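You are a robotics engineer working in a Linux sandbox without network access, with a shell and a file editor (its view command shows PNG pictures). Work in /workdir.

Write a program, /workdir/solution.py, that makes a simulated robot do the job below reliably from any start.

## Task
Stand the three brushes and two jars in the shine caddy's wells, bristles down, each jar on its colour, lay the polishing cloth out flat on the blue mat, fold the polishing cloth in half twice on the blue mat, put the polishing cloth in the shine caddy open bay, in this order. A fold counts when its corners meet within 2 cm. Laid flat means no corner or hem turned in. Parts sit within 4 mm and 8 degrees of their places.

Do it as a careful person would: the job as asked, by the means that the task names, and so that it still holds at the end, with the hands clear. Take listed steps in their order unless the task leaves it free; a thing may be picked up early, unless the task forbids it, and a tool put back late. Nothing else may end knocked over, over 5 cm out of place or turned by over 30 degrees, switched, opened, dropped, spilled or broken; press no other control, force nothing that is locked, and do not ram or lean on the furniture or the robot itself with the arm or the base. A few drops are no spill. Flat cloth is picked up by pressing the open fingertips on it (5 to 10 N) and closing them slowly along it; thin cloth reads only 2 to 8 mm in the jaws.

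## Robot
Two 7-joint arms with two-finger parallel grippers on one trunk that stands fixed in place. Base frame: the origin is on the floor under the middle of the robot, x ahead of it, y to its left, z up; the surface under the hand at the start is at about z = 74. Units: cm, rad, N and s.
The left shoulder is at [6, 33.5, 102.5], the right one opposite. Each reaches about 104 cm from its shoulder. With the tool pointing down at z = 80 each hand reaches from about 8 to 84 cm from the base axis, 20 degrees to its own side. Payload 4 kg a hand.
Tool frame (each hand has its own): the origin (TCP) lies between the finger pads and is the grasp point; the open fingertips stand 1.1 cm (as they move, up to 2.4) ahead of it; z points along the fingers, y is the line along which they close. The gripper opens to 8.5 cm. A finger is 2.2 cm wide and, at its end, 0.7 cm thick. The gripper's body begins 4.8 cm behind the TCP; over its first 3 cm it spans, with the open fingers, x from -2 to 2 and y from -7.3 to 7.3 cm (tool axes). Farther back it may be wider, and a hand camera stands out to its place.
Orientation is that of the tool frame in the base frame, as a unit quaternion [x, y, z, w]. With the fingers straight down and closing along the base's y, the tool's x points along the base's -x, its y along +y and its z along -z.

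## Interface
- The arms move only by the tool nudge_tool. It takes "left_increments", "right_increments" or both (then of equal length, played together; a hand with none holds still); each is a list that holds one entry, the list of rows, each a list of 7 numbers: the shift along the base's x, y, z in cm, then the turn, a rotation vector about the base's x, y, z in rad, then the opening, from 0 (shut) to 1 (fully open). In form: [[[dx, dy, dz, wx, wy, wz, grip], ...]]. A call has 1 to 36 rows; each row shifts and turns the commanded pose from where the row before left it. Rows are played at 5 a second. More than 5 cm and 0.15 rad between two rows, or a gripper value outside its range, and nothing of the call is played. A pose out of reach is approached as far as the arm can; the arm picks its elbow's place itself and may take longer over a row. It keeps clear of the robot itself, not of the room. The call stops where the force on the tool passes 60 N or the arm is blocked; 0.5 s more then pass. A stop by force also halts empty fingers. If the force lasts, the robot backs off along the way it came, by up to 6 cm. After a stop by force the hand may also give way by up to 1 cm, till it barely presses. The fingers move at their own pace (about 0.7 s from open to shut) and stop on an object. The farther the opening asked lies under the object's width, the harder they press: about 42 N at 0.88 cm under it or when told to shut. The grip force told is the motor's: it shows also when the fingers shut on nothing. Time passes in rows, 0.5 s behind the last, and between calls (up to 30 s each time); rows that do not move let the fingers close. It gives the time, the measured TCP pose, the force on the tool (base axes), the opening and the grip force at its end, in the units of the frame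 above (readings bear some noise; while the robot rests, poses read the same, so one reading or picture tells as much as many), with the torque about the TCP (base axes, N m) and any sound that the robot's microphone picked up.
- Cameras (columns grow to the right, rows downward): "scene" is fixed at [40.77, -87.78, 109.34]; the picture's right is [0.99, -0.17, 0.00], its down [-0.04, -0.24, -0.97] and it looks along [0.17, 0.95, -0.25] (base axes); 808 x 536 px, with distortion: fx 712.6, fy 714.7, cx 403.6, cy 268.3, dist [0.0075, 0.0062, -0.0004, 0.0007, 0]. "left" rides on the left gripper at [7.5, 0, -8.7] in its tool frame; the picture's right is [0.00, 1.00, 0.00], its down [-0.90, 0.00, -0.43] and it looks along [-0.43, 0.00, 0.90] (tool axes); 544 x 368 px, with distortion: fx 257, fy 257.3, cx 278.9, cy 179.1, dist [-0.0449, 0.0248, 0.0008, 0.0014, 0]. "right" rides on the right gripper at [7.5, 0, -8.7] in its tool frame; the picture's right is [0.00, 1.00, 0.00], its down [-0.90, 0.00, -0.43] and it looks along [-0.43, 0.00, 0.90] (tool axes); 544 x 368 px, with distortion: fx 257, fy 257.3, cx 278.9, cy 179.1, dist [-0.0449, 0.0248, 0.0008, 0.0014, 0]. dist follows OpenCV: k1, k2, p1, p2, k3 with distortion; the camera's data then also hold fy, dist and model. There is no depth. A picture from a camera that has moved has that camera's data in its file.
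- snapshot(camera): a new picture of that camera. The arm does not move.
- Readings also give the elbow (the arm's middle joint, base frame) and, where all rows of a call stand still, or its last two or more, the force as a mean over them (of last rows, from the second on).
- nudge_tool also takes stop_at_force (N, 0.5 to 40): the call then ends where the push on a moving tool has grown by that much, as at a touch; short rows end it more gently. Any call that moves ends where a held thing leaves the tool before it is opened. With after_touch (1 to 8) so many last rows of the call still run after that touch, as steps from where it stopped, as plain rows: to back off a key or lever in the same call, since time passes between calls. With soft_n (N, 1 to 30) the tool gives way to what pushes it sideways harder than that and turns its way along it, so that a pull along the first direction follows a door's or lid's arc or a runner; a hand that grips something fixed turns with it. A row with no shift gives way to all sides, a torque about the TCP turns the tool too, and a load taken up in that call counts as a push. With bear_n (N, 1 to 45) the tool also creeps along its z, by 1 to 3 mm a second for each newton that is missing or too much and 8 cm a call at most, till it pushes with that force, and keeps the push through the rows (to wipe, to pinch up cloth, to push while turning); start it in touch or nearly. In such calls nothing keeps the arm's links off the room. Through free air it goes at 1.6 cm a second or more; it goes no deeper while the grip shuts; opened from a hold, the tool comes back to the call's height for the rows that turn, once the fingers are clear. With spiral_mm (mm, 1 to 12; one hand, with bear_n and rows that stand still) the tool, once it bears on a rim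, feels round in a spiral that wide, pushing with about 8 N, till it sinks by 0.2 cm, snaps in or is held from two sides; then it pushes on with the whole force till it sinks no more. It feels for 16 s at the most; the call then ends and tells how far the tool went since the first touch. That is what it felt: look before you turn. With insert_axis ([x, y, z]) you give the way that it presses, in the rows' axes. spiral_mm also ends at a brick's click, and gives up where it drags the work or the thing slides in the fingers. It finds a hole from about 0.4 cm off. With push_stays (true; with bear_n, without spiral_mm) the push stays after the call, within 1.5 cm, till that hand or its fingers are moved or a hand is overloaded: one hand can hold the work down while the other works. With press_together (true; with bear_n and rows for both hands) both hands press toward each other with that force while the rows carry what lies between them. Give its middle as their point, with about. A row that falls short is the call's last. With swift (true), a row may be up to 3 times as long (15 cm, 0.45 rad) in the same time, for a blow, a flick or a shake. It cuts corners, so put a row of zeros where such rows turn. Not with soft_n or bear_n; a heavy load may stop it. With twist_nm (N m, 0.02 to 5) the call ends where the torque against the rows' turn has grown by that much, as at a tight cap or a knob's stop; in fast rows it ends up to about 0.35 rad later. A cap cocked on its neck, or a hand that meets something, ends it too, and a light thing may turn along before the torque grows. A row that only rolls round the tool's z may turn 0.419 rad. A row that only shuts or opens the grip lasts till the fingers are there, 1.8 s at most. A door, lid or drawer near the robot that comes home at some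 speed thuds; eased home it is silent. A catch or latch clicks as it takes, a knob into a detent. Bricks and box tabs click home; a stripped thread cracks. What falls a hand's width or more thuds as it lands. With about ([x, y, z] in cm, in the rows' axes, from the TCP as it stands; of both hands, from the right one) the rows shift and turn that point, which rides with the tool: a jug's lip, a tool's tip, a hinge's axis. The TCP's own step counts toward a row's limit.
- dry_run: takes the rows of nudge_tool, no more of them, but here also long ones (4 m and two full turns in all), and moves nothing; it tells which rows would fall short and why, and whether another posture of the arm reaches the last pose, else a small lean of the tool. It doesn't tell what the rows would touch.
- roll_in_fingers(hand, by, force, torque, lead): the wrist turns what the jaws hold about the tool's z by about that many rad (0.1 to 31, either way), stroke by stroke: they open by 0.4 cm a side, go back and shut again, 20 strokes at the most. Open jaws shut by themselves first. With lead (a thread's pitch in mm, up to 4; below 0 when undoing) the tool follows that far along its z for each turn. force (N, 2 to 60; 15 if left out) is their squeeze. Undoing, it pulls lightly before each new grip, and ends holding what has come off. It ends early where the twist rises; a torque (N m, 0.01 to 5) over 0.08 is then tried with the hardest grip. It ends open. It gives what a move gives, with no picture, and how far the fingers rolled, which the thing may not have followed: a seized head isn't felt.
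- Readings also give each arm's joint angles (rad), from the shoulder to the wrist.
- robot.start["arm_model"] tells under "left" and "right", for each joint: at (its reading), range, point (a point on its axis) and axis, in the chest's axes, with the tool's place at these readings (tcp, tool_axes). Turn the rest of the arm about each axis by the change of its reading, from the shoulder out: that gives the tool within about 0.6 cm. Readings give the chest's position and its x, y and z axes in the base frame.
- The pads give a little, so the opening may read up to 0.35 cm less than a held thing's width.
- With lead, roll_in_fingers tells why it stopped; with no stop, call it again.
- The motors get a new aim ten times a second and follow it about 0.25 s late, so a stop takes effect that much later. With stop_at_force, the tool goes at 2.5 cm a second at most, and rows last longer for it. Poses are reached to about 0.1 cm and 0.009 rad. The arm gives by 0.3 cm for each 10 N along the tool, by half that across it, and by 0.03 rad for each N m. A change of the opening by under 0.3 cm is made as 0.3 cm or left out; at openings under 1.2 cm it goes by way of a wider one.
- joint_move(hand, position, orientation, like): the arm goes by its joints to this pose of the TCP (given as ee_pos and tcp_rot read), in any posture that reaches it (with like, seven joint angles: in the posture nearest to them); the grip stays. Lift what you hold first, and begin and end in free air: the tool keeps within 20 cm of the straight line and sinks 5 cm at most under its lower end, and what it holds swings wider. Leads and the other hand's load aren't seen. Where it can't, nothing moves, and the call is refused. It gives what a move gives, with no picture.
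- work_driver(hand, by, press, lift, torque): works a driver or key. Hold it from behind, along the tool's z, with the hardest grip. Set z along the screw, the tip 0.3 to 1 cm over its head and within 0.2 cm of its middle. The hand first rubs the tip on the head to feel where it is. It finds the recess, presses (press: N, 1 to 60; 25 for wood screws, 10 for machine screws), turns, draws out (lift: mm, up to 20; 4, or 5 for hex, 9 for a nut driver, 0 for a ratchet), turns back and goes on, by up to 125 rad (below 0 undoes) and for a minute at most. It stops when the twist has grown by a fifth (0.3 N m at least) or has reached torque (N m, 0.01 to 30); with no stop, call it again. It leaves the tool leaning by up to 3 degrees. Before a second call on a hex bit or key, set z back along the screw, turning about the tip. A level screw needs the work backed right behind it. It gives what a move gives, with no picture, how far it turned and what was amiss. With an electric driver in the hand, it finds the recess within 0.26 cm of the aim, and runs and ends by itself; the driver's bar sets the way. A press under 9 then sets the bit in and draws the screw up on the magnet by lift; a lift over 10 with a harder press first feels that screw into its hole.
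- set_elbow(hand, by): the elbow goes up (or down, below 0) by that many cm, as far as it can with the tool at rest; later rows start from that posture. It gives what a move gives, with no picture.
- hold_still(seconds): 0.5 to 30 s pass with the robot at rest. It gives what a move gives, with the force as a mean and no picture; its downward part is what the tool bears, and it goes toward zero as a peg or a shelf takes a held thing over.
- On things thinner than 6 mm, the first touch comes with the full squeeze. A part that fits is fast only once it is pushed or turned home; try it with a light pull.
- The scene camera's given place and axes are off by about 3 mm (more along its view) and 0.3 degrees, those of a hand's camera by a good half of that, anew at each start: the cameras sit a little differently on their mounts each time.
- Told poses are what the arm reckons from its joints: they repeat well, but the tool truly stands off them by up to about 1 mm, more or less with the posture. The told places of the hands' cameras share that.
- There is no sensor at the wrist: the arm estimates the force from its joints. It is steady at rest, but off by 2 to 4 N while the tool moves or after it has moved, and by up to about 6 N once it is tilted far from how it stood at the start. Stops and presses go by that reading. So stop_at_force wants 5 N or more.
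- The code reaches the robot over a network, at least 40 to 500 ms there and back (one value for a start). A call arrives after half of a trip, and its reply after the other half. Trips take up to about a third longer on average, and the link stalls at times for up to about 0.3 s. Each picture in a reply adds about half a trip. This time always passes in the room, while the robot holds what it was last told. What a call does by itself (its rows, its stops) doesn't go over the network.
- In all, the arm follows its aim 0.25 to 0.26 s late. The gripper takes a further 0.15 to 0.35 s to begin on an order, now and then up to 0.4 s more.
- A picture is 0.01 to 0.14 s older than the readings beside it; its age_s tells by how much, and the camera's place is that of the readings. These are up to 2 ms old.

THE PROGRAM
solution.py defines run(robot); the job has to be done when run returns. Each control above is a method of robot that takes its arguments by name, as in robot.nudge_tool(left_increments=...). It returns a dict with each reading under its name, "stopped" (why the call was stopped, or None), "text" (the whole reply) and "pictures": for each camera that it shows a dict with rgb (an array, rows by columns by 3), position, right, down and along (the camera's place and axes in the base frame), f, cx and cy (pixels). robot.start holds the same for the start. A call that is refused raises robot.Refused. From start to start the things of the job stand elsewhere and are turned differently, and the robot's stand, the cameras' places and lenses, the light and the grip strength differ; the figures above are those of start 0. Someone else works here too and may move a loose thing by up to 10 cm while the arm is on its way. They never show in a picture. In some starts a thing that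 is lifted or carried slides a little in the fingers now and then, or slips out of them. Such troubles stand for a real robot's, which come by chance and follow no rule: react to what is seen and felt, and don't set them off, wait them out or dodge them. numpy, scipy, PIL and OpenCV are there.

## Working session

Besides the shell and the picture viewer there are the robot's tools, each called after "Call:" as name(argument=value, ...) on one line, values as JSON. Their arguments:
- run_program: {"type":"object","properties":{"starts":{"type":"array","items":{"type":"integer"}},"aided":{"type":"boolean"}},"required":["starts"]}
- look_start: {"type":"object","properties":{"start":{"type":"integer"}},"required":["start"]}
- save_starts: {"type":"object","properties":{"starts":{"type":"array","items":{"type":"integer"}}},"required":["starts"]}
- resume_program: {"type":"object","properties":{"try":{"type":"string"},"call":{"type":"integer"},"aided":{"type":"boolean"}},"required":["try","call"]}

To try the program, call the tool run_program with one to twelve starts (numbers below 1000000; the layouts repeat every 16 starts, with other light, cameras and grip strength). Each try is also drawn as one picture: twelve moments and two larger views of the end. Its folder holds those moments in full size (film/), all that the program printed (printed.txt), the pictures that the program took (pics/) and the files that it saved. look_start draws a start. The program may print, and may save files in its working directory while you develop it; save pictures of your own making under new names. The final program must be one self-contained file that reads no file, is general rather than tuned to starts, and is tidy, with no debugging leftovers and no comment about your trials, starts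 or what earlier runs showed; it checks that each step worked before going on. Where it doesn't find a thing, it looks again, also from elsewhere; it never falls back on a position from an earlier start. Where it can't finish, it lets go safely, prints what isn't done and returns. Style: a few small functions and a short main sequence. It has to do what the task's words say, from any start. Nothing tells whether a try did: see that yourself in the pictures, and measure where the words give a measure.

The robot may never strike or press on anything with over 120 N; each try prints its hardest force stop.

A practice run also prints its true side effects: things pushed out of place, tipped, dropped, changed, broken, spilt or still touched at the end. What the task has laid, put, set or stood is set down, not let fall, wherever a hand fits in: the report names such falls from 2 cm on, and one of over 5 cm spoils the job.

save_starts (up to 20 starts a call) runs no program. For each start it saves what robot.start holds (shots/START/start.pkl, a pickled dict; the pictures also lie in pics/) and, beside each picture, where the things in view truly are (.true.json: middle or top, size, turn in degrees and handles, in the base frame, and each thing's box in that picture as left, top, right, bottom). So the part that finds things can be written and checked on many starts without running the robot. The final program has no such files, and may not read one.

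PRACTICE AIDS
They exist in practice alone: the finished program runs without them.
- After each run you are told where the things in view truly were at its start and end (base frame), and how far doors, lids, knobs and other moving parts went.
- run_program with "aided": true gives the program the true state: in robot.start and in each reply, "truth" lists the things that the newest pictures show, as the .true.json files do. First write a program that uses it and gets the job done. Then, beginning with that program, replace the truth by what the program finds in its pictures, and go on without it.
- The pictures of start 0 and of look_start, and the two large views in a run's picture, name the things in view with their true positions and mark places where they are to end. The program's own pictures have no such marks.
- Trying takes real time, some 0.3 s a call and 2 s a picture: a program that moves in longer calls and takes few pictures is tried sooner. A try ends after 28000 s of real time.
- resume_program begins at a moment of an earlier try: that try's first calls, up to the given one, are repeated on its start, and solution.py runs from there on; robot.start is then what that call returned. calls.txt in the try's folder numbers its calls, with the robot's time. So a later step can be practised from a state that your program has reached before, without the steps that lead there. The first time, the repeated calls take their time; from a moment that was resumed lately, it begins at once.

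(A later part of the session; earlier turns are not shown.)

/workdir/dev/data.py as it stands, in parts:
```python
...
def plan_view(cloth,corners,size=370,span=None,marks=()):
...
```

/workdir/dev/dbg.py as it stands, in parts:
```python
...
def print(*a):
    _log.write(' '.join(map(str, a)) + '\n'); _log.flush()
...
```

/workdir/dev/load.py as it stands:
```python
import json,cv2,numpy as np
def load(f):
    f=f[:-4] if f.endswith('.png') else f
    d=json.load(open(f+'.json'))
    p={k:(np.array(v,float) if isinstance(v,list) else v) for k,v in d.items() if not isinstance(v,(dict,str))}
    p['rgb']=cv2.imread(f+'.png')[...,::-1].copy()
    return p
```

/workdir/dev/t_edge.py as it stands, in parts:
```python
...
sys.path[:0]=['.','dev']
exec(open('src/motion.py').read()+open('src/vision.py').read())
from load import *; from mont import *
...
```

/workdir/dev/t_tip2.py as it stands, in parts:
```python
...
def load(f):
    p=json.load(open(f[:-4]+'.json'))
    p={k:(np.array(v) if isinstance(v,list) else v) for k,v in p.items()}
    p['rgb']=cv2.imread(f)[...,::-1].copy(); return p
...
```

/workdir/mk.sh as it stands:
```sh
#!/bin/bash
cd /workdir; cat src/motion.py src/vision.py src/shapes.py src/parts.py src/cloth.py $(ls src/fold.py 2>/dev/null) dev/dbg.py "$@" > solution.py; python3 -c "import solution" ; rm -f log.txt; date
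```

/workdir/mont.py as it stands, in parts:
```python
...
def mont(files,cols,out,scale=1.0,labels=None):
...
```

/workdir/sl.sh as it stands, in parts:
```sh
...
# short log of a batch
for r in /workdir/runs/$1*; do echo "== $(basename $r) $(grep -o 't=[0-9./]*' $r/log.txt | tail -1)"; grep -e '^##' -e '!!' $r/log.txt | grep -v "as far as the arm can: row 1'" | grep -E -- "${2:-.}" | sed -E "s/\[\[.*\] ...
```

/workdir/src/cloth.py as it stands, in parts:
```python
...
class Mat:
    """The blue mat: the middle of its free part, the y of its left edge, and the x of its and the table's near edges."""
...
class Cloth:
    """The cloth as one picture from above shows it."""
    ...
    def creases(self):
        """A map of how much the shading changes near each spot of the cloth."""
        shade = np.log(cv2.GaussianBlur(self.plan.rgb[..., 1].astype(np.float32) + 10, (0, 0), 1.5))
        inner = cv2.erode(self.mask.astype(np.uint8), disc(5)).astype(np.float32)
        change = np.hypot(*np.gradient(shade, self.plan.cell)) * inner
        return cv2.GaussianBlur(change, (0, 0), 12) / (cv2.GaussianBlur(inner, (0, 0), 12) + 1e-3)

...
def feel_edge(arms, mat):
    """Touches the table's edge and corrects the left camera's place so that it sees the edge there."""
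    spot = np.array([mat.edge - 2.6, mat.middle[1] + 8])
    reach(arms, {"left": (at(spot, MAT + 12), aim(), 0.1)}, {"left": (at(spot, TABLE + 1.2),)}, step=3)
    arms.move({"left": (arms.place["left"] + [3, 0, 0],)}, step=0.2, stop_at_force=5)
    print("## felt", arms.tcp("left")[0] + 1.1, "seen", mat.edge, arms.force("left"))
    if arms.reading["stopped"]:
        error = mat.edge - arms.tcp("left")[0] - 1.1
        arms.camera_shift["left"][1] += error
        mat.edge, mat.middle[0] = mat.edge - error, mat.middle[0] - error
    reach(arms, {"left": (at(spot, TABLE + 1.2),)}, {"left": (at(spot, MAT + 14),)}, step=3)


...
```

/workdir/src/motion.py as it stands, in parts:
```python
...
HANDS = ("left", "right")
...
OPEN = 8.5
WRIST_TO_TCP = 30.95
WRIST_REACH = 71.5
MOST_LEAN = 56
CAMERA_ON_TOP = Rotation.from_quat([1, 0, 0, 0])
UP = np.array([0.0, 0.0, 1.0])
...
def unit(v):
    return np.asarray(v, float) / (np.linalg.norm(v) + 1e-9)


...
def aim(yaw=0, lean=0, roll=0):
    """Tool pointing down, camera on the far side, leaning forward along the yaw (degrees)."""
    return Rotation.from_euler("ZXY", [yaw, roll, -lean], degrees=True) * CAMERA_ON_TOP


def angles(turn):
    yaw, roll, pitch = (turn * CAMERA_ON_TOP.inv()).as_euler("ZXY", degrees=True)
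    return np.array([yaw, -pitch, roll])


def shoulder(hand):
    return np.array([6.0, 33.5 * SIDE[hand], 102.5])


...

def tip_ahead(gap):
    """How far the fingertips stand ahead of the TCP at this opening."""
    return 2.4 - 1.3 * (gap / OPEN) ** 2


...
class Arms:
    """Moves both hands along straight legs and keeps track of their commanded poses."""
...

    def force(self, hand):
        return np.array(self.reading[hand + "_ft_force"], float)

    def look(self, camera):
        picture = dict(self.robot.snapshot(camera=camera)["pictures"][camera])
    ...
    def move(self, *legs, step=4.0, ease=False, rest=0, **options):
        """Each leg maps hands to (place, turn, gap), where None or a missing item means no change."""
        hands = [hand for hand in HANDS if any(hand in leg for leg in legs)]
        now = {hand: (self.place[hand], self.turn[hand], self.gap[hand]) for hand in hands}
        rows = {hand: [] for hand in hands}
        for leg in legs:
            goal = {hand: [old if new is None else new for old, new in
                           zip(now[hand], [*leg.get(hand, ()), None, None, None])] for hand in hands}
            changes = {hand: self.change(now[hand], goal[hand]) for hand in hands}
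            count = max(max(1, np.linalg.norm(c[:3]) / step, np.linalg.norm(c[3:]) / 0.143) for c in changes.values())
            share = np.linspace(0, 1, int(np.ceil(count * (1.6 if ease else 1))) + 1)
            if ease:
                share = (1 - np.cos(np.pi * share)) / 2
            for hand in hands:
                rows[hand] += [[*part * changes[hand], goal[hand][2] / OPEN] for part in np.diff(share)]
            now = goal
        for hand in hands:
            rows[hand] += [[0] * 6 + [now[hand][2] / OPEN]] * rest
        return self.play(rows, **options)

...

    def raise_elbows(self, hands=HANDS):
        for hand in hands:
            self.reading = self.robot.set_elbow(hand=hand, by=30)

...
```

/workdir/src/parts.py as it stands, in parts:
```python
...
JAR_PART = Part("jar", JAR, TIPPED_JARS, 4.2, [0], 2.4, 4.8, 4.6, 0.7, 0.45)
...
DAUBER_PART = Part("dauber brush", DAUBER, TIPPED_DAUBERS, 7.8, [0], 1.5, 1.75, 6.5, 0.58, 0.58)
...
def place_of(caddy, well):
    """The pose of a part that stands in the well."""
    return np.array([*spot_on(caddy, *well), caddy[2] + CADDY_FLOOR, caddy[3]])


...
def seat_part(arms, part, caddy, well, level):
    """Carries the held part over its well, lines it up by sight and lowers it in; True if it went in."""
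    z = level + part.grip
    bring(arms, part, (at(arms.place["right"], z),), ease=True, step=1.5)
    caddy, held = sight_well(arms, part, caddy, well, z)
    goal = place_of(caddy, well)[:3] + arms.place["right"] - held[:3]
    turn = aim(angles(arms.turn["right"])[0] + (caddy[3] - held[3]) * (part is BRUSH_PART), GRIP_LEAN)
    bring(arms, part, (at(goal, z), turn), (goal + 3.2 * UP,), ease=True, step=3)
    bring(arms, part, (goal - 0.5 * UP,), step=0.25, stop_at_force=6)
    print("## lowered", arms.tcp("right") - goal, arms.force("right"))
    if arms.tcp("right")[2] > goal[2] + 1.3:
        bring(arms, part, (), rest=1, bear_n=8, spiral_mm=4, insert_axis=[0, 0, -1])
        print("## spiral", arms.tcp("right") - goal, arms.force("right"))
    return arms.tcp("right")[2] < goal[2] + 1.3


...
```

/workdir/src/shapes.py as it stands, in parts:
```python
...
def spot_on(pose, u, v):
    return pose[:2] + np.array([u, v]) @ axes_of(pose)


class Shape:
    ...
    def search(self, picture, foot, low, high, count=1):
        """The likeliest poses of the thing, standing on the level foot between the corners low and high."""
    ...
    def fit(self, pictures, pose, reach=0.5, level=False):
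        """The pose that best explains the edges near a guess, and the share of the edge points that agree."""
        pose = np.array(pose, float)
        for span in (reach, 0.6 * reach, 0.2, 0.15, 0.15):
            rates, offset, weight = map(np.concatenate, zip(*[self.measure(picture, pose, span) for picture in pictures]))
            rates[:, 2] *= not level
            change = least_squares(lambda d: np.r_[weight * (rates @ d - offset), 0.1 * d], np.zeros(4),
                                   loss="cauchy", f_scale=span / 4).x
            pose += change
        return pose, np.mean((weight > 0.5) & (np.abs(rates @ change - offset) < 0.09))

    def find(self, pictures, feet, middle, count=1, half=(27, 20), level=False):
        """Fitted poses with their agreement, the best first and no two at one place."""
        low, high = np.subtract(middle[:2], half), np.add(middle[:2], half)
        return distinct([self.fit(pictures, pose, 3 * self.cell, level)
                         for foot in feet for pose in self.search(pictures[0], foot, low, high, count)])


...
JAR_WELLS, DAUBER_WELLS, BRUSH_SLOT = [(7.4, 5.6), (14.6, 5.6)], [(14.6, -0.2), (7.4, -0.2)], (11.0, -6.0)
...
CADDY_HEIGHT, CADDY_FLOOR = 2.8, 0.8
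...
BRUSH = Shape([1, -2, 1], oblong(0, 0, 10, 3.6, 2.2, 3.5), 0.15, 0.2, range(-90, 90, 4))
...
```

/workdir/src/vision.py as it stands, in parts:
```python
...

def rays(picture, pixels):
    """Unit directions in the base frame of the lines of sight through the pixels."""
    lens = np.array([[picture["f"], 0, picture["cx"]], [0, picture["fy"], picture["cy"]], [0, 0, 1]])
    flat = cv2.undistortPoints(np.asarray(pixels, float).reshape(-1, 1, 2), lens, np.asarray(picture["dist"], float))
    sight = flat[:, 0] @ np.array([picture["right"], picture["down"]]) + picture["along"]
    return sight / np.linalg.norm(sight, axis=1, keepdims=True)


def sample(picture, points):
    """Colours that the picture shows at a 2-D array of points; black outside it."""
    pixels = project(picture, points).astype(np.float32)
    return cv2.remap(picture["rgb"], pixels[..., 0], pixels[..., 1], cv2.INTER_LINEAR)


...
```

```bash
cd /workdir && cat > dev/t_fold.py <<'E'
import re,glob,numpy as np,ast,sys
np.set_printoptions(precision=1,suppress=True,legacy='1.25',floatmode='fixed',sign=' ')
rows=[]
for f in sorted(glob.glob('/workdir/runs/'+sys.argv[1]+'_start*/log.txt')):
    top=None;info={}
    for l in open(f):
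        if l.startswith('## juts'): info['juts']=np.array(re.search(r'\[(.*?)\]',l).group(1).split(),float)
        m=re.match(r'## w (\S+) (\S+) juts \[(.*?)\]',l)
        if m and float(m.group(1))>8: info['j2']=np.array(m.group(3).split(),float)
        if l.startswith('## box folded'):
            fr=np.array(ast.literal_eval(re.search(r'\[\[.*\]\]',l).group(0)))
            if fr[0,1]-fr[3,1]>20: info['skew']=round(fr[3,0]-fr[0,0],1)
        m=re.match(r'## meet (\w+) .*?(\[\[.*\]\])',l)
        if not m: continue
        c=np.array(ast.literal_eval(m.group(2)))
        if m.group(1)=='gripped' and c[:,0].max()>70:
            near=np.argsort(c[:,0]); A=sorted(near[:2],key=lambda i:-c[i,1]); B=sorted(near[2:],key=lambda i:-c[i,1])
        if m.group(1) in('laid',) and 'done' not in info:
            top=[A[0],B[0]];bot=[A[1],B[1]]
            print(f[-10:-8],'top-bot',(c[top].mean(0)-c[bot].mean(0)),'held-far L',c[A[0]]-c[B[0]],'R',c[A[1]]-c[B[1]],info)
            info['done']=1
        if m.group(1)=='bay': info.pop('done',0)
E
python3 dev/t_fold.py 107 | sed 's/array//g'
```

```text
44 top-bot [-0.3  0.5  1.0] held-far L [ 0.2 -0.5 -0.6] R [ 0.1  0.0  0.0] {'juts': ([ 1.4,  1.8]), 'skew': -0.2, 'j2': ([ 1.5,  1.6])}
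45 top-bot [-0.5  0.8  1.1] held-far L [-0.1  0.3 -0.1] R [ 0.2 -0.3 -0.3] {'juts': ([ 1.6,  1.9]), 'skew': -0.3, 'j2': ([ 1.6,  1.8])}
47 top-bot [-1.1  1.8  1.6] held-far L [ 0.4  0.0 -0.9] R [ 0.6  1.1 -0.5] {'juts': ([ 1.4,  1.8]), 'skew': -0.2, 'j2': ([ 2.0,  1.7])}
48 top-bot [-0.4  0.4  1.0] held-far L [-0.4 -0.3  0.3] R [ 0.2 -0.1 -0.2] {'juts': ([ 2.0,  1.9]), 'skew': 0.0, 'j2': ([ 1.9,  1.8])}
49 top-bot [-0.4  0.3  1.0] held-far L [ 0.0 -0.6 -0.2] R [ 0.1  0.0  0.0] {'juts': ([ 1.8,  1.9]), 'skew': 0.0, 'j2': ([ 1.7,  1.6])}
50 top-bot [-0.4  1.9  1.1] held-far L [-0.3 -1.0  0.0] R [ 0.3  0.2 -0.4] {'juts': ([ 1.7,  2.0]), 'skew': 0.0, 'j2': ([ 1.9,  1.5])}
50 top-bot [-0.4  0.1  1.0] held-far L [-0.2 -0.6  0.4] R [ 0.5  1.6 -0.8] {'juts': ([ 2.0,  2.0]), 'skew': 0.0, 'j2': ([ 2.3,  1.9])}
51 top-bot [-0.3  0.0  0.7] held-far L [-0.3  0.5  0.4] R [ 0.2 -0.3 -0.3] {'juts': ([ 2.2,  1.6]), 'skew': 1.2, 'j2': ([ 1.7,  1.4])}
52 top-bot [-0.3  0.1  1.0] held-far L [ 0.1  0.2 -0.4] R [ 0.5 -0.4 -0.7] {'juts': ([ 1.6,  1.5]), 'skew': 0.0, 'j2': ([ 1.8,  1.9])}
54 top-bot [-0.9  1.2  1.8] held-far L [-0.2 -0.3  0.1] R [ 0.6 -0.5 -0.8] {'juts': ([ 1.4,  2.2]), 'skew': -1.0, 'j2': ([ 1.5,  2.0])}
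55 top-bot [-0.4  1.1  0.8] held-far L [-0.6 -0.3  0.6] R [ 0.5 -0.2 -0.6] {'juts': ([ 1.9,  1.9]), 'skew': 0.0, 'j2': ([ 1.6,  2.0])}
```

```bash
cd /workdir && cat > dev/lk4.py <<'E'
"""plan views of the last left picture before each line matching a regex: run regex cols size span"""
exec(open('/workdir/dev/data.py').read())
exec(''.join(open('src/'+n+'.py').read() for n in 'motion vision shapes parts cloth'.split()))
ims=[];names=[]
for R in sorted(glob.glob('runs/'+sys.argv[1]+'*')):
    files=sorted([x for x in glob.glob(R+'/pics/*_left.png') if '000_' not in x],key=lambda x:int(os.path.basename(x).split('_')[0])); k=-1
    for l in open(R+'/log.txt'):
        if re.match(r'\[(\d+)\] snap left',l): k+=1
        m=re.match(r'## mat \[\s*(\S+)\s+(\S+)\s*\] (\S+)',l)
        if m: mat=([float(m.group(1)),float(m.group(2))],float(m.group(3)))
        if re.match(sys.argv[2],l):
            c=np.array(ast.literal_eval(re.search(r'\[\[.*\]\]',l).group(0))) if l.startswith('## meet') else np.zeros((0,3))
            ims.append(plan_view(Cloth(load(files[k]),Mat(*mat,52.3,48.75)),c,int(sys.argv[4]),float(sys.argv[5]))); names.append(R.split('start')[-1])
mont(ims,int(sys.argv[3]),'v/a.png',1.0,names)
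E
python3 dev/lk4.py 107 '## meet folded 10=\S+ 20' 7 260 22
```

```text
(no output)
```

View /workdir/v/a.png

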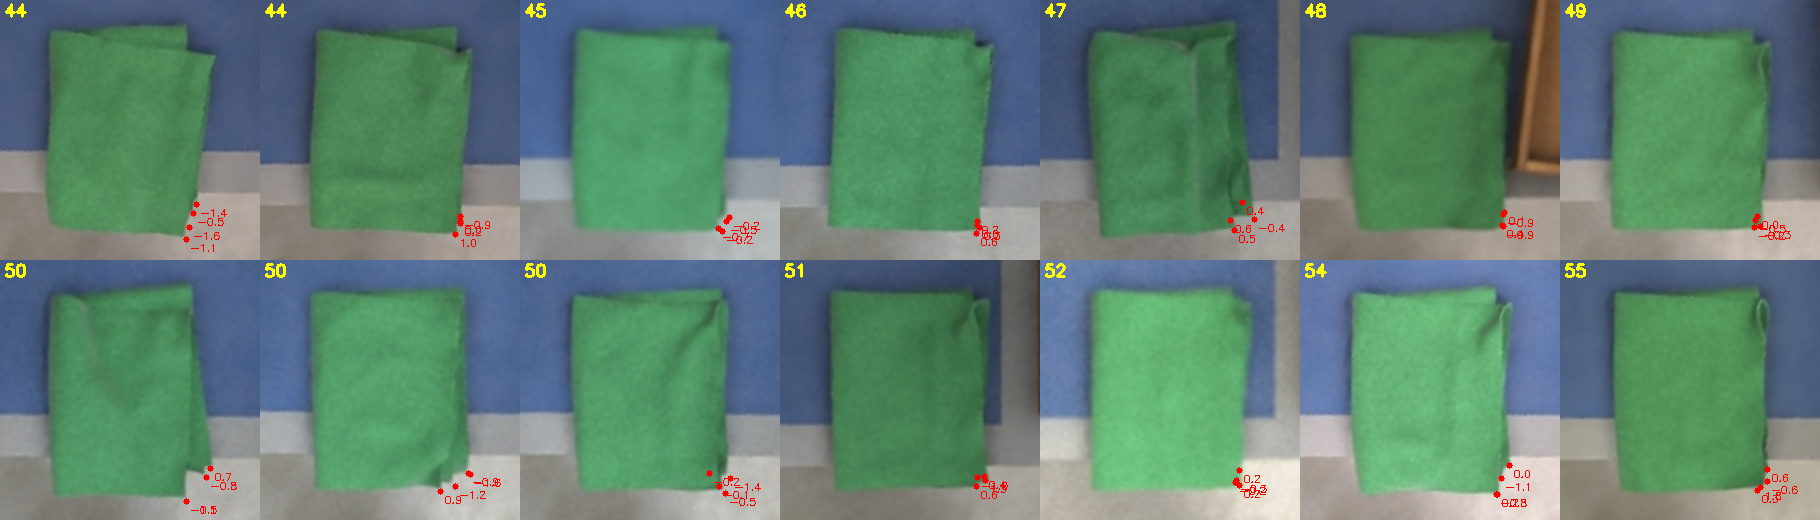

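```bash
cd /workdir && python3 dev/lk3.py 107 7 270 45,49,50,51,52 0.92; for s in 45 49 50 51 52; do echo "== $s"; grep -E '^## (flat|look)' runs/107_start$s/log.txt | sed -E "s/\[\[.*\]\]//; s/top [0-9.]+ //; s/^## //; s/edges.*//; s/\{\}//; s/ +/ /g; s/flat\? /F/" | uniq | tr '\n' ' ' | sed 's/look/\n/g' | grep -E 'open (0.9[2-9]|1)' | cut -c1-110; done
```

```text
== 45
 open 0.94  F[70.5 8.6] [32.2 24.5 31.4 24.3] [0.3 0.6 0.1 0.3] 0.1 -2.3 773 
 open 0.95  F[70.5 8. ] [32.4 24.5 31.7 24.8] [0.3 0.2 0.3 0.2] 0.1 -1.9 789 
 open 0.97  F[70.5 7.8] [32.1 24.6 32.1 25.3] [0.4 0.1 0.2 0.2] 0.1 -2.1 801 
 open 0.99  F[70.1 7.8] [32.3 25.1 32.5 25.4] [0.3 0.1 0.1 0.2] 0.1 -1.1 818 
== 49
 open 0.93  F[70.4 4.8] [32.3 26.1 30.6 23.8] [0.8 0.6 0.9 1. ] 0.2 -2.1 778 
 open 0.95  F[70.9 4.5] [32.3 26.4 30.9 23.8] [0.7 0.8 0.4 0.5] 0.3 -2.1 790 
 open 1.0  F[70.6 3.9] [32.4 25.8 32.6 25.5] [0.4 0.3 0.2 0.1] 0.1 -1.7 833 
== 50
 open 0.97  F[69.2 5.1] [33. 25.3 32.2 25.4] [0.9 0.1 0.4 0.9] 0.1 -0.3 823 
 open 0.98  F[68.9 5.1] [33.1 25.3 32.2 25.5] [0.2 0.1 0.1 0.3] 0.1 0.4 829 
 open 0.92  F[70.2 3.4] [30.8 25.6 30.6 25.2] [0. 0.6 0.4 1.9] 0.4 -2.3 776 
 open 0.92  F[68.7 4.2] [32.4 22.2 33. 26.3] [0.6 0.3 0.1 1.7] 0.6 0.9 781 
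 open 0.93  F[70. 4.2] [32.5 24.8 32. 24.4] [1.4 0.3 0.1 0. ] 0.4 -1.1 788 
 open 0.96  F[70.2 3.7] [32.8 25.2 31.9 25.4] [1.4 0.3 0.3 0.4] 0.4 -1.5 812 
 open 0.96  F[69.6 3.6] [33.1 25.3 31.8 25.2] [1.2 0.4 0.1 0. ] 0.3 -0.3 815 
 open 0.96  F[70.2 2.3] [33. 25.7 31. 25.4] [1.4 0.6 0.1 0.4] 0.2 -1.8 813 
 open 0.98  F[69.2 0.8] [32.7 25.7 32.8 25.3] [1.2 0.3 0.5 0.2] 0.2 0.8 833 
 open 0.99  F[69.6 -0.6] [32.7 25.6 32.8 25.7] [1.2 0.3 0.6 0.4] 0.2 0.4 838 
 open 0.92  F[71.6 4.2] [31.4 24.9 32.2 24. ] [1.2 1.8 0.3 0.6] 0.3 -0.8 771 
 open 0.97  F[73.2 3. ] [32.4 25.7 32.7 25.1] [0.4 1.6 0.3 0. ] 0.2 1.7 819 
 open 0.95  F[71.9 5. ] [32.6 24.7 31.8 24.9] [0.8 1.8 0.1 0.1] 0.2 -0.2 795 
 open 0.98  F[73.5 3.1] [32.7 25.6 32.8 24.9] [0.3 1.8 0.2 0.3] 0.2 1.5 821 
 open 0.95  F[68.7 4.6] [33.1 25.3 31.8 24.3] [0.4 0.4 1. 0.1] 0.1 1.3 801 
 open 0.95  F[70.6 1.5] [32.3 25.4 30.9 25.3] [0.5 0.7 1. 0.3] 0.2 -1.9 796 
 open 0.98  F[69.2 1.6] [32.5 25.7 32.4 25.3] [0.4 0.2 0.9 0.1] 0.1 -0.1 825 
== 51
 open 0.95  F[70.1 12.6] [30.9 25.7 31. 25.2] [0.2 0.4 0.3 0.3] 0.2 -2.1 789 
 open 0.98  F[68.3 11.9] [33.3 25.7 31.3 25.5] [0.2 0.6 0.3 0.2] 0.3 0.8 823 
 open 1.0  F[68.7 12.8] [32.6 25.8 33. 25.3] [0.3 0.2 0.2 0.3] 0.1 1.3 839 
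 open 0.97  F[70.4 13.3] [32.7 25.5 31.9 25.2] [0.3 0.5 0.2 0.2] 0.2 -1.2 820 
 open 0.99  F[70. 12.4] [33. 25.9 32.5 25.5] [0.2 0.6 0.3 0. ] 0.1 -1.0 840 
== 52
 open 0.95  F[69.2 13.3] [32.5 26.1 31.9 24.6] [0.3 0.2 1.3 0.2] 0.4 -0.1 807 
 open 0.96  F[66.9 12.3] [32.2 24.8 32.8 26.3] [0.7 0.9 1. 0.1] 0.4 4.2 818 
 open 0.96  F[71.5 11.5] [32.7 26.5 32.3 23.9] [0.1 1. 0.7 0.3] 0.3 -0.1 812 
 open 1.0  F[72. 11.1] [32.6 26. 32.7 25.5] [0.1 0.5 0.3 0.2] 0.1 0.3 839 
```

View /workdir/v/a.png

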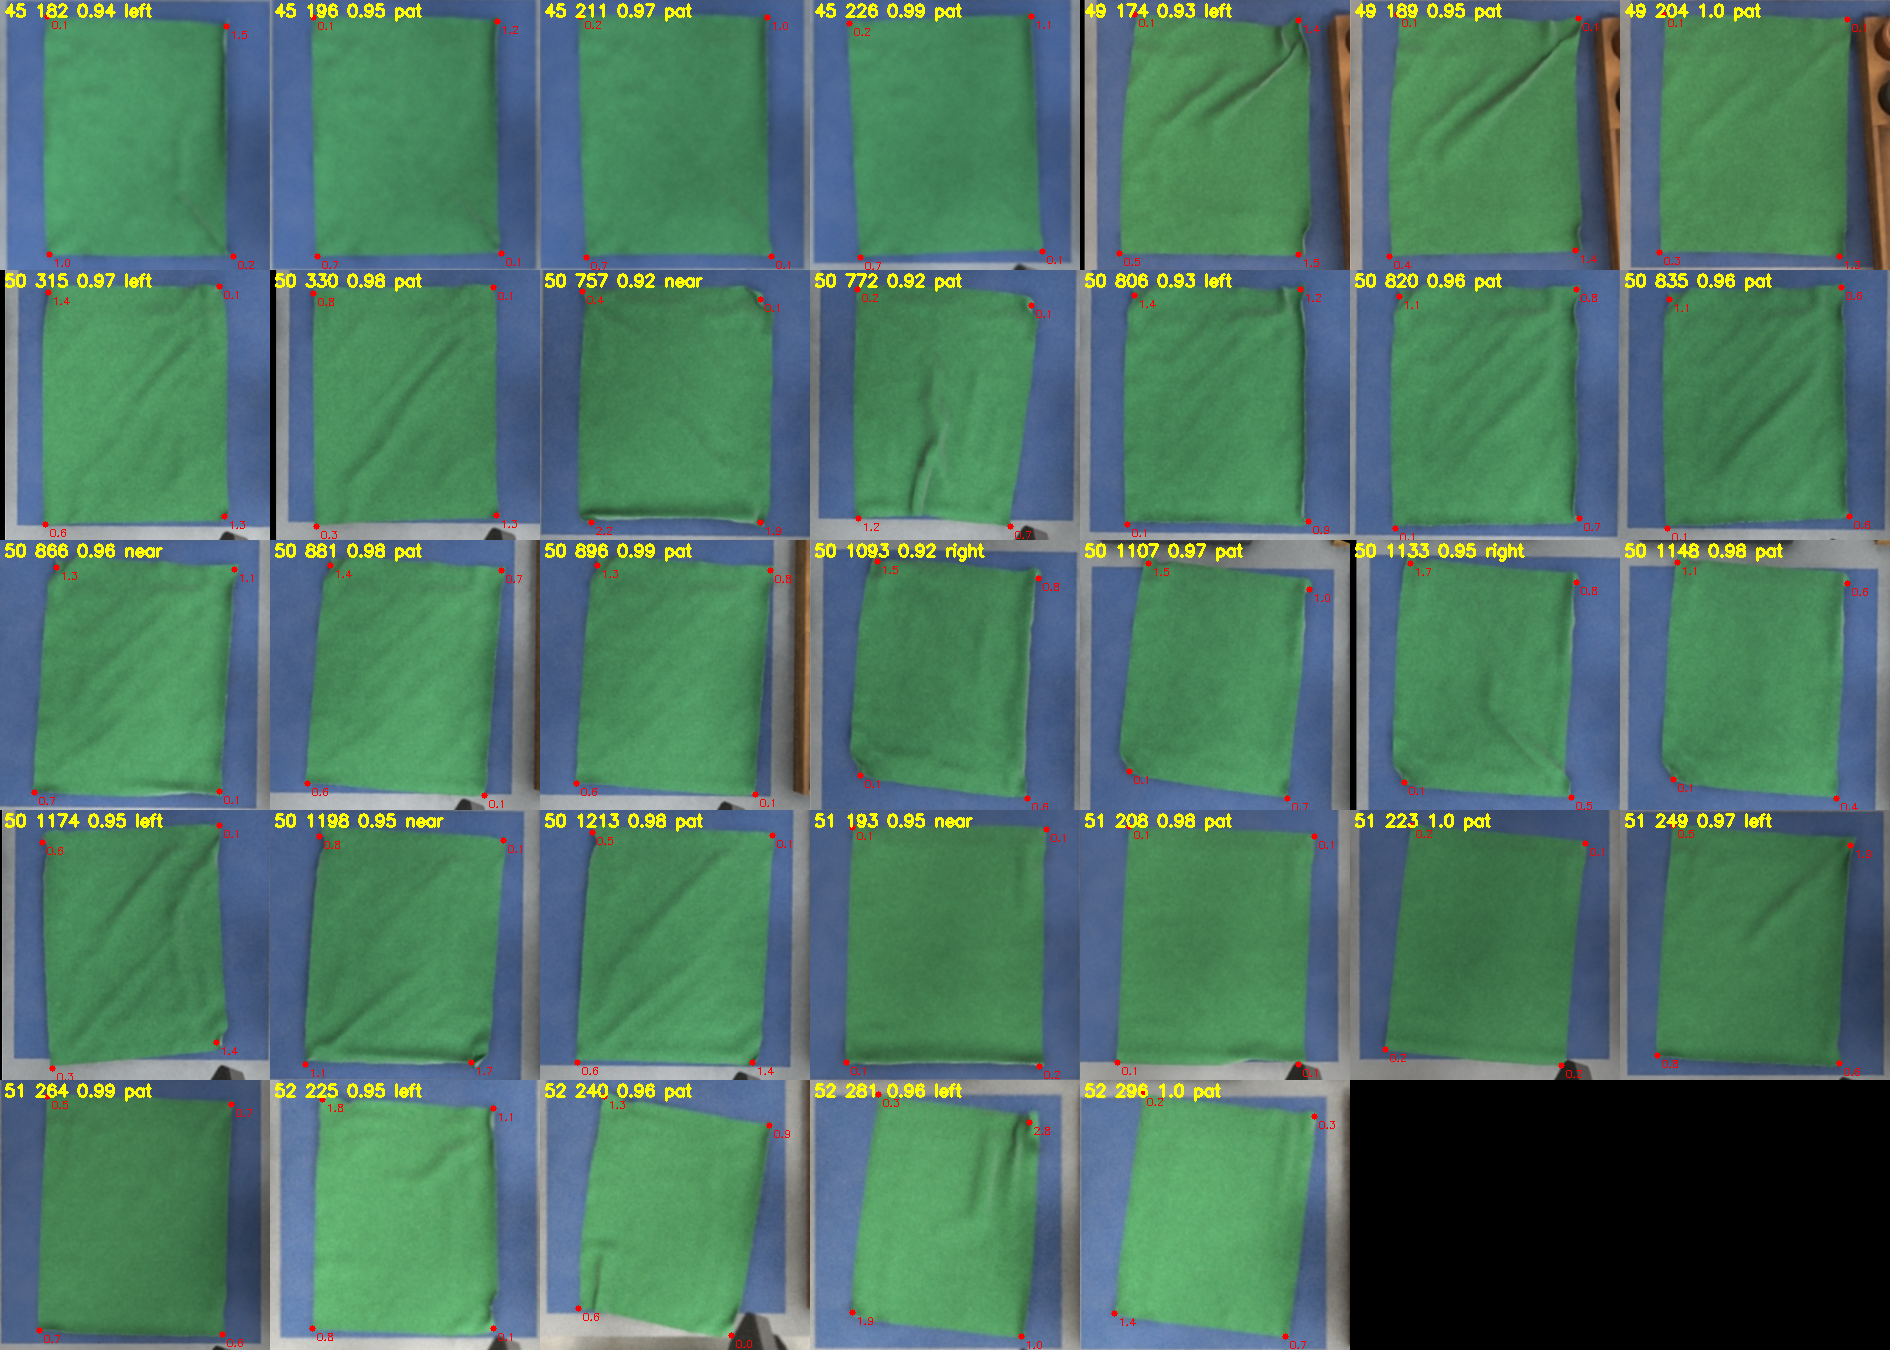

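```bash
cd /workdir && cp src/motion.py dev/motion_v12.py; cp src/cloth.py dev/cloth_v12.py; cp src/fold.py dev/fold_v12.py; cp src/parts.py dev/parts_v12.py; python3 - <<'E'
import re
def sub(f,a,b,n=1):
    s=open(f).read(); assert s.count(a)>=1,(f,a); open(f,'w').write(s.replace(a,b) if n==0 else s.replace(a,b,n))
M='src/motion.py'
sub(M,'''def tip_ahead(gap):''','''def workable(hand, place, turn):
    """The turn, tilted about the TCP where the wrist would come too near the shoulder or a little too far from it."""
    line, along = place - shoulder(hand), turn.apply(UP)
    span, wrist = np.linalg.norm(line), np.linalg.norm(line - WRIST_TO_TCP * along)
    if WRIST_LIMITS[0] < wrist < WRIST_LIMITS[1]:
        return turn
    needed = (span ** 2 + WRIST_TO_TCP ** 2 - np.clip(wrist, *WRIST_LIMITS) ** 2) / (2 * span * WRIST_TO_TCP)
    tilt = np.arccos(np.clip(needed, -1, 1)) - np.arccos(along @ unit(line))
    return Rotation.from_rotvec(max(tilt, -0.14) * unit(np.cross(line, along))) * turn


def change(start, goal):
    """The shift and the turn that lead from one pose to another."""
    return np.r_[np.subtract(goal[0], start[0]), (goal[1] * start[1].inv()).as_rotvec()]


def between(hand, start, goal, share):
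    """The workable pose at this share of the way from start to goal, with the goal's opening."""
    shift, turn = np.split(share * change(start, goal), 2)
    return start[0] + shift, workable(hand, start[0] + shift, Rotation.from_rotvec(turn) * start[1]), goal[2]


def tip_ahead(gap):''')
sub(M,"WRIST_REACH = 71.5\n","WRIST_REACH = 71.5\nWRIST_LIMITS = 26.0, 73.0\n")
s=open(M).read()
a=s.index("        rows = {hand: [] for hand in hands}\n"); b=s.index("    def raise_elbows")
s=s[:a]+'''        way = [now]
        for leg in legs:
            goal = {hand: [old if new is None else new for old, new in
                           zip(now[hand], [*leg.get(hand, ()), None, None, None])] for hand in hands}
            changes = np.array([change(now[hand], goal[hand]) for hand in hands])
            count = max(1, np.linalg.norm(changes[:, :3], axis=1).max() / step, np.linalg.norm(changes[:, 3:], axis=1).max() / 0.143)
            shares = np.linspace(0, 1, int(np.ceil(count * (1.6 if ease else 1))) + 1)
            done, *shares = (1 - np.cos(np.pi * shares)) / 2 if ease else shares
            while shares:
                poses = {hand: between(hand, now[hand], goal[hand], shares[0]) for hand in hands}
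                if shares[0] > done + 1e-4 and any(np.linalg.norm(change(way[-1][hand], poses[hand])[3:]) > 0.148 for hand in hands):
                    shares.insert(0, (done + shares[0]) / 2)
                else:
                    way.append(poses)
                    done = shares.pop(0)
            now = goal
        way += way[-1:] * rest
        return self.play({hand: [[*change(a[hand], b[hand]), b[hand][2] / OPEN] for a, b in zip(way, way[1:])] for hand in hands}, **options)

'''+s[b:]
s=s.replace('''    def force(self, hand):
        return np.array(self.reading[hand + "_ft_force"], float)

''','')
open(M,'w').write(s)
V='src/vision.py'
s=open(V).read(); a=s.index("def rays("); b=s.index("def sample("); open(V,'w').write(s[:a]+s[b:])
for f in('src/parts.py','src/cloth.py'):
    s=open(f).read(); s=s.replace('arms.force("right")','arms.reading["right_ft_force"]').replace('arms.force("left")','arms.reading["left_ft_force"]'); open(f,'w').write(s)
sub('src/shapes.py','''            change = least_squares(''','''            step = least_squares(''')
sub('src/shapes.py','''                                   loss="cauchy", f_scale=span / 4).x
            pose += change''','''                                 loss="cauchy", f_scale=span / 4).x
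            pose += step''')
sub('src/shapes.py','rates @ change - offset','rates @ step - offset')
sub('src/cloth.py','''        change = np.hypot(*np.gradient(shade, self.plan.cell)) * inner
        return cv2.GaussianBlur(change,''','''        slope = np.hypot(*np.gradient(shade, self.plan.cell)) * inner
        return cv2.GaussianBlur(slope,''')
E
cat > dev/t_work.py <<'E'
import re,glob,ast,sys
exec(''.join(open('src/'+n+'.py').read() for n in 'motion vision shapes parts cloth fold'.split()))
from collections import Counter
C=Counter()
for f in glob.glob('runs/107*/log.txt'):
    step=''
    for l in open(f):
        if l.startswith('## STEP'): step=l.split()[2]
        for h,p,a in re.findall(r'([lr]) p=(\[.*?\]) a=(\[.*?\])',l):
            h={'l':'left','r':'right'}[h]; p=np.array(ast.literal_eval(p)); a=ast.literal_eval(a)
            d=np.linalg.norm(p-WRIST_TO_TCP*aim(*a).apply(UP)-shoulder(h))
            if d<26.5 or d>72.5: C[(step,h[0],round(d*2)/2,tuple(np.round(np.array(a)/10).astype(int).tolist()))]+=1
for k in sorted(C): print(k,C[k],end='; ')
class R:
    start={h+k:v for h in HANDS for k,v in(('_ee_pos',[50,0,100]),('_tcp_rot',[0,1,0,0]))}
A=Arms(R())
def play(rows,**o):
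    for h,r in rows.items():
        p,t=A.place[h],A.turn[h]; ds=[]
        for row in np.array(r):
            p=p+row[:3]; t=Rotation.from_rotvec(row[3:6])*t; ds.append(np.linalg.norm(p-WRIST_TO_TCP*t.apply(UP)-shoulder(h)))
            print(angles(t).round().astype(int).tolist(),end='')
        print('\n',h,len(r),np.linalg.norm(np.array(r)[:,3:6],axis=1).max().round(3),np.round(ds,1),p.round(1))
A.play=play
print()
A.place['right']=np.array([43.36,-5.47,77.77]);A.turn['right']=aim(91,17,-76)
A.move({'right':([48,-10,94],aim(90,18,-15))})
A.place['left']=np.array([47.8,21.09,94.36]);A.turn['left']=aim(-90,48,70)
A.move({'left':([50,38,102],aim(-30,30))},rest=1)
A.move({'left':(None,None,0)},rest=1)
E
python3 dev/t_work.py | cut -c1-3000
```

```text
('flat', 'l', 23.5, (-8, 5, 6)) 3; ('flat', 'l', 24.0, (-8, 5, 6)) 1; ('flat', 'l', 24.5, (-9, 5, 7)) 1; ('flat', 'l', 26.0, (-9, 5, 7)) 5; ('flat', 'l', 26.5, (-9, 5, 7)) 2; ('flat', 'r', 24.0, (9, 0, -7)) 1; ('fold_sideways', 'l', 23.5, (-9, 5, 6)) 4; ('fold_sideways', 'l', 24.5, (-9, 5, 7)) 1; ('fold_sideways', 'l', 26.5, (-9, 5, 8)) 1; ('fold_sideways', 'r', 24.0, (6, 3, -6)) 1; ('fold_sideways', 'r', 24.0, (6, 3, -5)) 5; ('fold_sideways', 'r', 24.0, (7, 3, -6)) 9; ('fold_sideways', 'r', 24.0, (8, 2, -7)) 5; ('fold_sideways', 'r', 24.0, (8, 3, -7)) 4; ('fold_sideways', 'r', 24.0, (8, 3, -6)) 3; ('fold_sideways', 'r', 24.0, (9, 2, -7)) 1; ('fold_sideways', 'r', 24.5, (7, 3, -6)) 3; ('fold_sideways', 'r', 24.5, (8, 2, -7)) 6; ('fold_sideways', 'r', 24.5, (9, 2, -7)) 8; ('fold_sideways', 'r', 25.0, (9, 2, -7)) 2; ('left', 'r', 73.5, (-1, 2, 0)) 1; ('left', 'r', 74.0, (-1, 2, 0)) 4; 
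[88, 15, -71][89, 10, -67][91, 8, -60][92, 8, -54][92, 10, -49][91, 16, -44][90, 18, -38][90, 18, -30][90, 18, -23][90, 18, -15]
 right 10 0.133 [26.  26.  26.  26.  26.  26.  28.5 32.7 37.3 42.1] [ 48. -10.  94.]
[-85, 52, 63][-80, 53, 55][-78, 52, 52][-75, 52, 49][-73, 51, 45][-70, 51, 43][-67, 50, 40][-63, 50, 37][-57, 49, 33][-53, 47, 27][-49, 44, 21][-44, 41, 15][-40, 38, 10][-35, 34, 5][-30, 30, 0][-30, 30, 0]
 left 16 0.147 [26.  26.  26.  26.  26.  26.  26.  26.  26.3 28.4 30.7 33.3 36.2 39.1
 42.2 42.2] [ 50.  38. 102.]
[-91, 49, 70][-91, 49, 70]
 left 2 0.042 [26. 26.] [47.8 21.1 94.4]
```

```bash
cd /workdir && cat > dev/t_brush.py <<'E'
exec(open('/workdir/dev/data.py').read())
exec(''.join(open('src/'+n+'.py').read() for n in 'motion vision shapes parts cloth fold'.split()))
np.set_printoptions(precision=2,suppress=True)
R='runs/107_start51'
files=sorted([x for x in glob.glob(R+'/pics/*_right.png') if '000_' not in x],key=lambda x:int(os.path.basename(x).split('_')[0])); k=-1
sel=[]
for l in open(R+'/log.txt'):
    if re.match(r'\[(\d+)\] snap right',l): k+=1
    if l.startswith('## caddy [') : sel.append((files[k],np.array(re.search(r'\[(.*?)\]',l).group(1).split(),float)))
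    if l.startswith('## seated? shine'): last=files[k]
for f,c in sel[3:]+[(last,sel[-1][1])]:
    p=load(f)
    found=BRUSH.find([p],c[2]+np.array([0.5,CADDY_HEIGHT]),c,4)
    print(f[-13:],[(x-place_of(c,BRUSH_SLOT),round(float(a),2)) for x,a in found[:2]],BRUSH.fit([p],place_of(c,BRUSH_SLOT),0.3,level=True)[1])
mont([sel[3][0],last],2,'v/a.png',1.3)
E
python3 dev/t_brush.py
```

```text
057_right.png [(array([-0.16, -0.56, -0.67,  3.04]), 0.8), (array([-3.04,  0.11,  2.14,  1.54]), 0.44)] 0.59375
080_right.png [(array([-0.2 , -0.55, -0.64,  2.82]), 0.8), (array([-0.98, 11.04,  0.15, -1.41]), 0.33)] 0.578125
097_right.png [(array([-0.18, -0.61, -0.68,  2.57]), 0.88), (array([-2.76,  0.13,  2.35,  1.77]), 0.48)] 0.53125
114_right.png [(array([-0.14, -0.58, -0.7 ,  2.85]), 0.81), (array([-2.97,  0.07,  2.1 ,  1.55]), 0.42)] 0.484375
397_right.png [(array([-0.17, -0.59, -0.64,  2.94]), 0.83), (array([-2.83,  0.1 ,  2.07,  0.53]), 0.44)] 0.546875
425_right.png [(array([-0.11, -0.61, -0.76,  2.87]), 0.83), (array([-24.9 ,   3.04,  -0.09, -90.14]), 0.47)] 0.515625
130_right.png [(array([-0.5 , -0.28,  0.58,  3.3 ]), 0.77), (array([ 13.12,   3.48,  -1.38, -90.03]), 0.42)] 0.5
```

View /workdir/v/a.png

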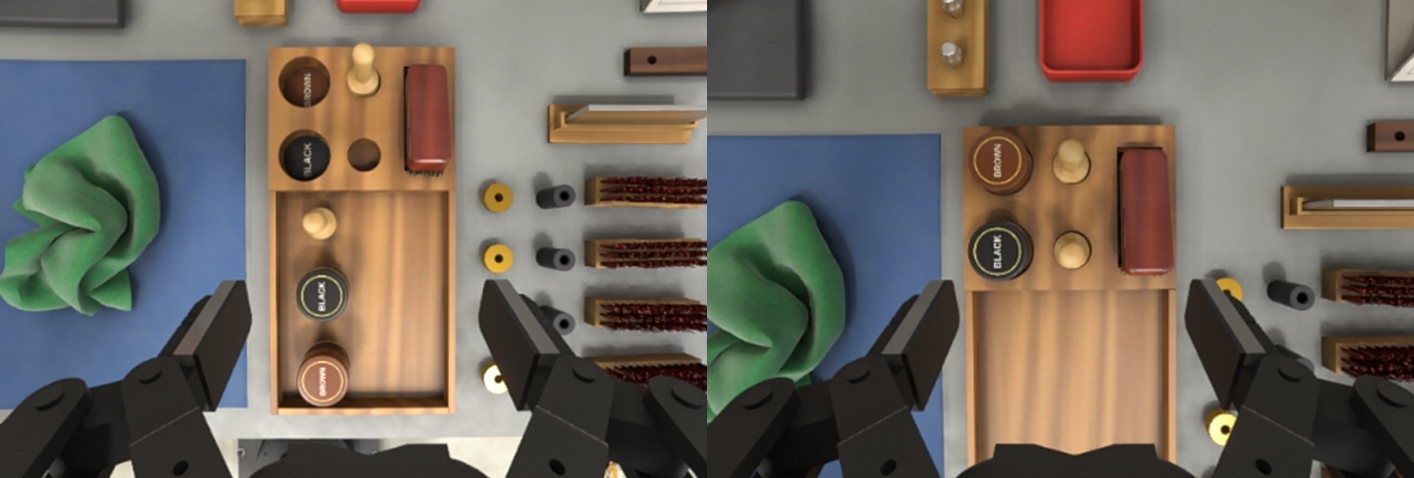

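```bash
cd /workdir && cat > dev/t_brush.py <<'E'
exec(open('/workdir/dev/data.py').read())
exec(''.join(open('src/'+n+'.py').read() for n in 'motion vision shapes parts cloth fold'.split()))
np.set_printoptions(precision=2,suppress=True)
for R in sorted(glob.glob('runs/107*')+glob.glob('runs/103*')):
    files=sorted([x for x in glob.glob(R+'/pics/*_right.png') if '000_' not in x],key=lambda x:int(os.path.basename(x).split('_')[0])); k=-1
    sel=[];low=0
    for l in open(R+'/log.txt'):
        if re.match(r'\[(\d+)\] snap right',l): k+=1
        if l.startswith('## lowered'): low+=1
        if l.startswith('## caddy [') and low>=2: sel.append((files[k],np.array(re.search(r'\[(.*?)\]',l).group(1).split(),float)))
        if l.startswith('## STEP'): break
    out=[]
    for f,c in sel[:3]:
        p=load(f); w=place_of(c,BRUSH_SLOT)
        a=BRUSH.fit([p],w,0.3,level=True); b=BRUSH.fit([p],w,0.6)
        out.append(f"{a[1]:.2f}/{b[1]:.2f} {np.linalg.norm((b[0]-w)[:2]):.2f} {(b[0]-w)[3]:.1f}")
    print(R[5:],' | '.join(out))
E
python3 dev/t_brush.py; for k in jar dauber; do grep -h "seated? $k" runs/10[37]*/log.txt | awk '{print $NF}' | sort -n | head -8 | tr '\n' ' '; echo; done; grep -h '## held' runs/10[37]*/log.txt | grep -v '\] 0 err' | sed -E 's/.*\] ([0-9.]+) err \[[^]]* ([-0-9.]+) *\] yaw \S+ tilt ([0-9]+).*/\1 \2 \3/' | sort -n | head -14 | tr '\n' ';'
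```

```text
103_start32 0.73/0.91 0.14 -0.4 | 0.69/0.91 0.16 0.1 | 0.78/0.97 0.11 -0.2
103_start33 0.81/0.91 0.38 0.2 | 0.84/0.88 0.37 0.2 | 0.84/0.88 0.34 0.3
103_start34 0.91/0.92 0.09 0.1 | 0.94/0.95 0.09 -0.1 | 0.89/0.88 0.07 -0.1
103_start35 0.78/0.81 0.32 0.3 | 0.86/0.84 0.30 -0.0 | 0.80/0.83 0.29 -0.2
103_start36 0.84/0.81 0.26 -0.2 | 0.83/0.81 0.20 0.1 | 0.94/0.89 0.19 0.0
103_start37 0.94/0.94 0.25 -0.2 | 0.73/0.81 0.22 -0.0 | 0.83/0.89 0.25 -0.0
103_start38 0.88/0.94 0.26 0.0 | 0.77/0.83 0.32 0.3 | 0.80/0.97 0.31 0.5
103_start39 0.75/0.84 0.04 0.2 | 0.91/0.88 0.11 0.1 | 0.58/0.75 0.44 -0.0
103_start40 0.88/0.91 0.13 -0.5 | 0.89/0.91 0.14 -0.3 | 0.84/0.92 0.15 -0.4
103_start41 0.81/0.81 0.16 -1.3 | 0.80/0.86 0.18 -0.9 | 0.75/0.80 0.16 -0.6
103_start42 0.88/0.91 0.02 -0.5 | 0.86/0.84 0.07 0.1 | 0.83/0.83 0.06 -0.5
103_start43 0.70/0.81 0.29 0.2 | 0.72/0.80 0.33 0.1 | 0.78/0.92 0.13 -0.1
107_start44 0.88/0.91 0.25 0.3 | 0.89/0.94 0.25 0.2 | 0.95/1.00 0.23 0.1
107_start45 0.83/0.88 0.39 0.0 | 0.86/0.91 0.36 -0.0 | 0.92/0.92 0.34 0.0
107_start46 0.77/0.83 0.39 -0.1 | 0.72/0.91 0.38 -0.6 | 0.61/0.91 0.35 -0.1
107_start47 0.80/0.80 0.42 0.1 | 0.83/0.89 0.50 0.6 | 0.72/0.72 0.36 0.2
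107_start48 0.11/0.16 0.33 0.1 | 0.80/0.97 0.15 -0.8 | 0.81/0.92 0.16 -0.4
107_start49 0.92/0.88 0.11 -0.3 | 0.89/0.91 0.11 -0.2 | 0.89/0.84 0.19 -0.5
107_start50 0.14/0.19 0.47 -0.4 | 0.84/0.80 0.17 0.3 | 0.88/0.84 0.13 -0.4
107_start51 0.59/0.80 0.59 3.1 | 0.58/0.77 0.32 -1.2 | 0.53/0.89 0.67 2.0
107_start52 0.86/0.83 0.22 -0.1 | 0.73/0.91 0.20 0.1 | 0.97/0.98 0.22 0.0
107_start53 0.89/0.94 0.16 0.1 | 0.95/0.97 0.14 -0.1 | 0.95/0.95 0.16 -0.4
107_start54 0.92/0.91 0.05 0.0 | 0.88/0.84 0.01 -0.0 | 0.78/0.92 0.07 -0.1
107_start55 0.86/0.92 0.07 0.3 | 0.92/0.86 0.06 0.8 | 0.78/0.89 0.13 0.6
1.0 1.0 1.0 1.0 1.0 1.0 1.0 1.0 
0.53 0.63 0.63 0.67 0.68 0.68 0.7 0.7 
0.59 -0.87 0;0.59 1.44 19;0.64 -0.61 0;0.64 -0.75 1;0.67 -0.81 1;0.73 -0.71 0;0.75 -0.63 0;0.77 -0.39 0;0.78 -0.51 0;0.83 -0.19 0;0.83 0.19 0;0.86 -0.71 1;0.88 -0.01 0;0.88 -0.27 0;
```

```bash
cd /workdir && cat > dev/t_seat.py <<'E'
exec(open('/workdir/dev/data.py').read())
exec(''.join(open('src/'+n+'.py').read() for n in 'motion vision shapes parts cloth fold'.split()))
np.set_printoptions(precision=2,suppress=True)
res={}
for R in sorted(glob.glob('runs/107*')+glob.glob('runs/103*')):
    files=sorted([x for x in glob.glob(R+'/pics/*_right.png') if '000_' not in x],key=lambda x:int(os.path.basename(x).split('_')[0])); k=-1
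    sel=[];low=0
    for l in open(R+'/log.txt'):
        if re.match(r'\[(\d+)\] snap right',l): k+=1
        if l.startswith('## caddy ['): sel.append((files[k],np.array(re.search(r'\[(.*?)\]',l).group(1).split(),float)))
        if l.startswith('## STEP'): break
    for f,c in sel[2:]:
        p=load(f)
        for part,wells in((DAUBER_PART,DAUBER_WELLS),(JAR_PART,JAR_WELLS)):
            for w in wells:
                a=part.shape.fit([p],place_of(c,w),0.3,level=True)
                res.setdefault((part.name,w),[]).append((round(float(a[1]),2),round(float(np.linalg.norm(a[0][:2]-spot_on(c,*w))),2)))
for k,v in res.items():
    v=np.array(v); print(k,np.histogram(v[:,0],np.arange(0,1.11,0.1))[0],'max off',v[v[:,0]>0.45,1].max(initial=0))
E
python3 dev/t_seat.py; grep -l 'seated? shine brush \[-0.35' runs/10[37]*/log.txt | xargs grep -E '^## (seated|lowered|STEP parts|trouble|short)' | cut -c1-90
```

```text
('dauber brush', (14.6, -0.2)) [ 0  1  7  0  0 21 49 32 10  0  0] max off 0.41
('dauber brush', (7.4, -0.2)) [ 1 36 23  0  0  0  3 18 38  1  0] max off 0.42
('jar', (7.4, 5.6)) [ 0  1 75 34  1  0  0  0  0  0  9] max off 0.11
('jar', (14.6, 5.6)) [ 0  6 62 26  1  0  0  0  0  0 25] max off 0.38
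## lowered [-0.06 -0.01 -0.3 ] [-0.4 -0.8 -0.7]
## lowered [-0.12  0.03 -0.62] [ 0.2 -2.4 -4.5]
## lowered [-0.03 -0.02 -0.44] [-1.2 -1.8  0. ]
## trouble dropped
## lowered [-0.01 -0.07  0.15] [-1.8 -2.6 -3.7]
## short [0.02 0.04 2.36]
## trouble the fingers met something on their way to the jar
## trouble the jar was not found
## short [-0.23 -0.33  2.55]
## trouble the fingers met something on their way to the jar
## short [ 0.04 -0.    2.14]
## trouble the fingers met something on their way to the jar
## short [-0.07  0.05  2.27]
## trouble the fingers met something on their way to the jar
## trouble the jar was not found
## short [ 0.07 -0.44  1.36]
## lowered [-0.03  0.07  0.11] [ 0.5 -0.9 -2.6]
## seated? dauber brush [-0.02  0.01  0.    0.  ] 0.87
## seated? shine brush [-0.35 -0.15  0.    0.38] 0.83
## seated? dauber brush [-0.13 -0.04  0.    0.  ] 0.72
## seated? jar [ 0.11 -0.13  0.    0.  ] 1.0
## seated? jar [-0.02  0.06  0.    0.  ] 1.0
## lowered [-0.1  -0.02 -0.58] [-0.7 -1.5 -3.7]
## seated? dauber brush [-0.02  0.    0.    0.  ] 0.8
## seated? shine brush [-0.3  -0.14  0.    0.63] 0.88
## seated? dauber brush [-0.06 -0.19  0.    0.  ] 0.68
## seated? jar [ 0.12 -0.13  0.    0.  ] 1.0
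## seated? jar [0.   0.06 0.   0.  ] 1.0
## STEP parts done
```

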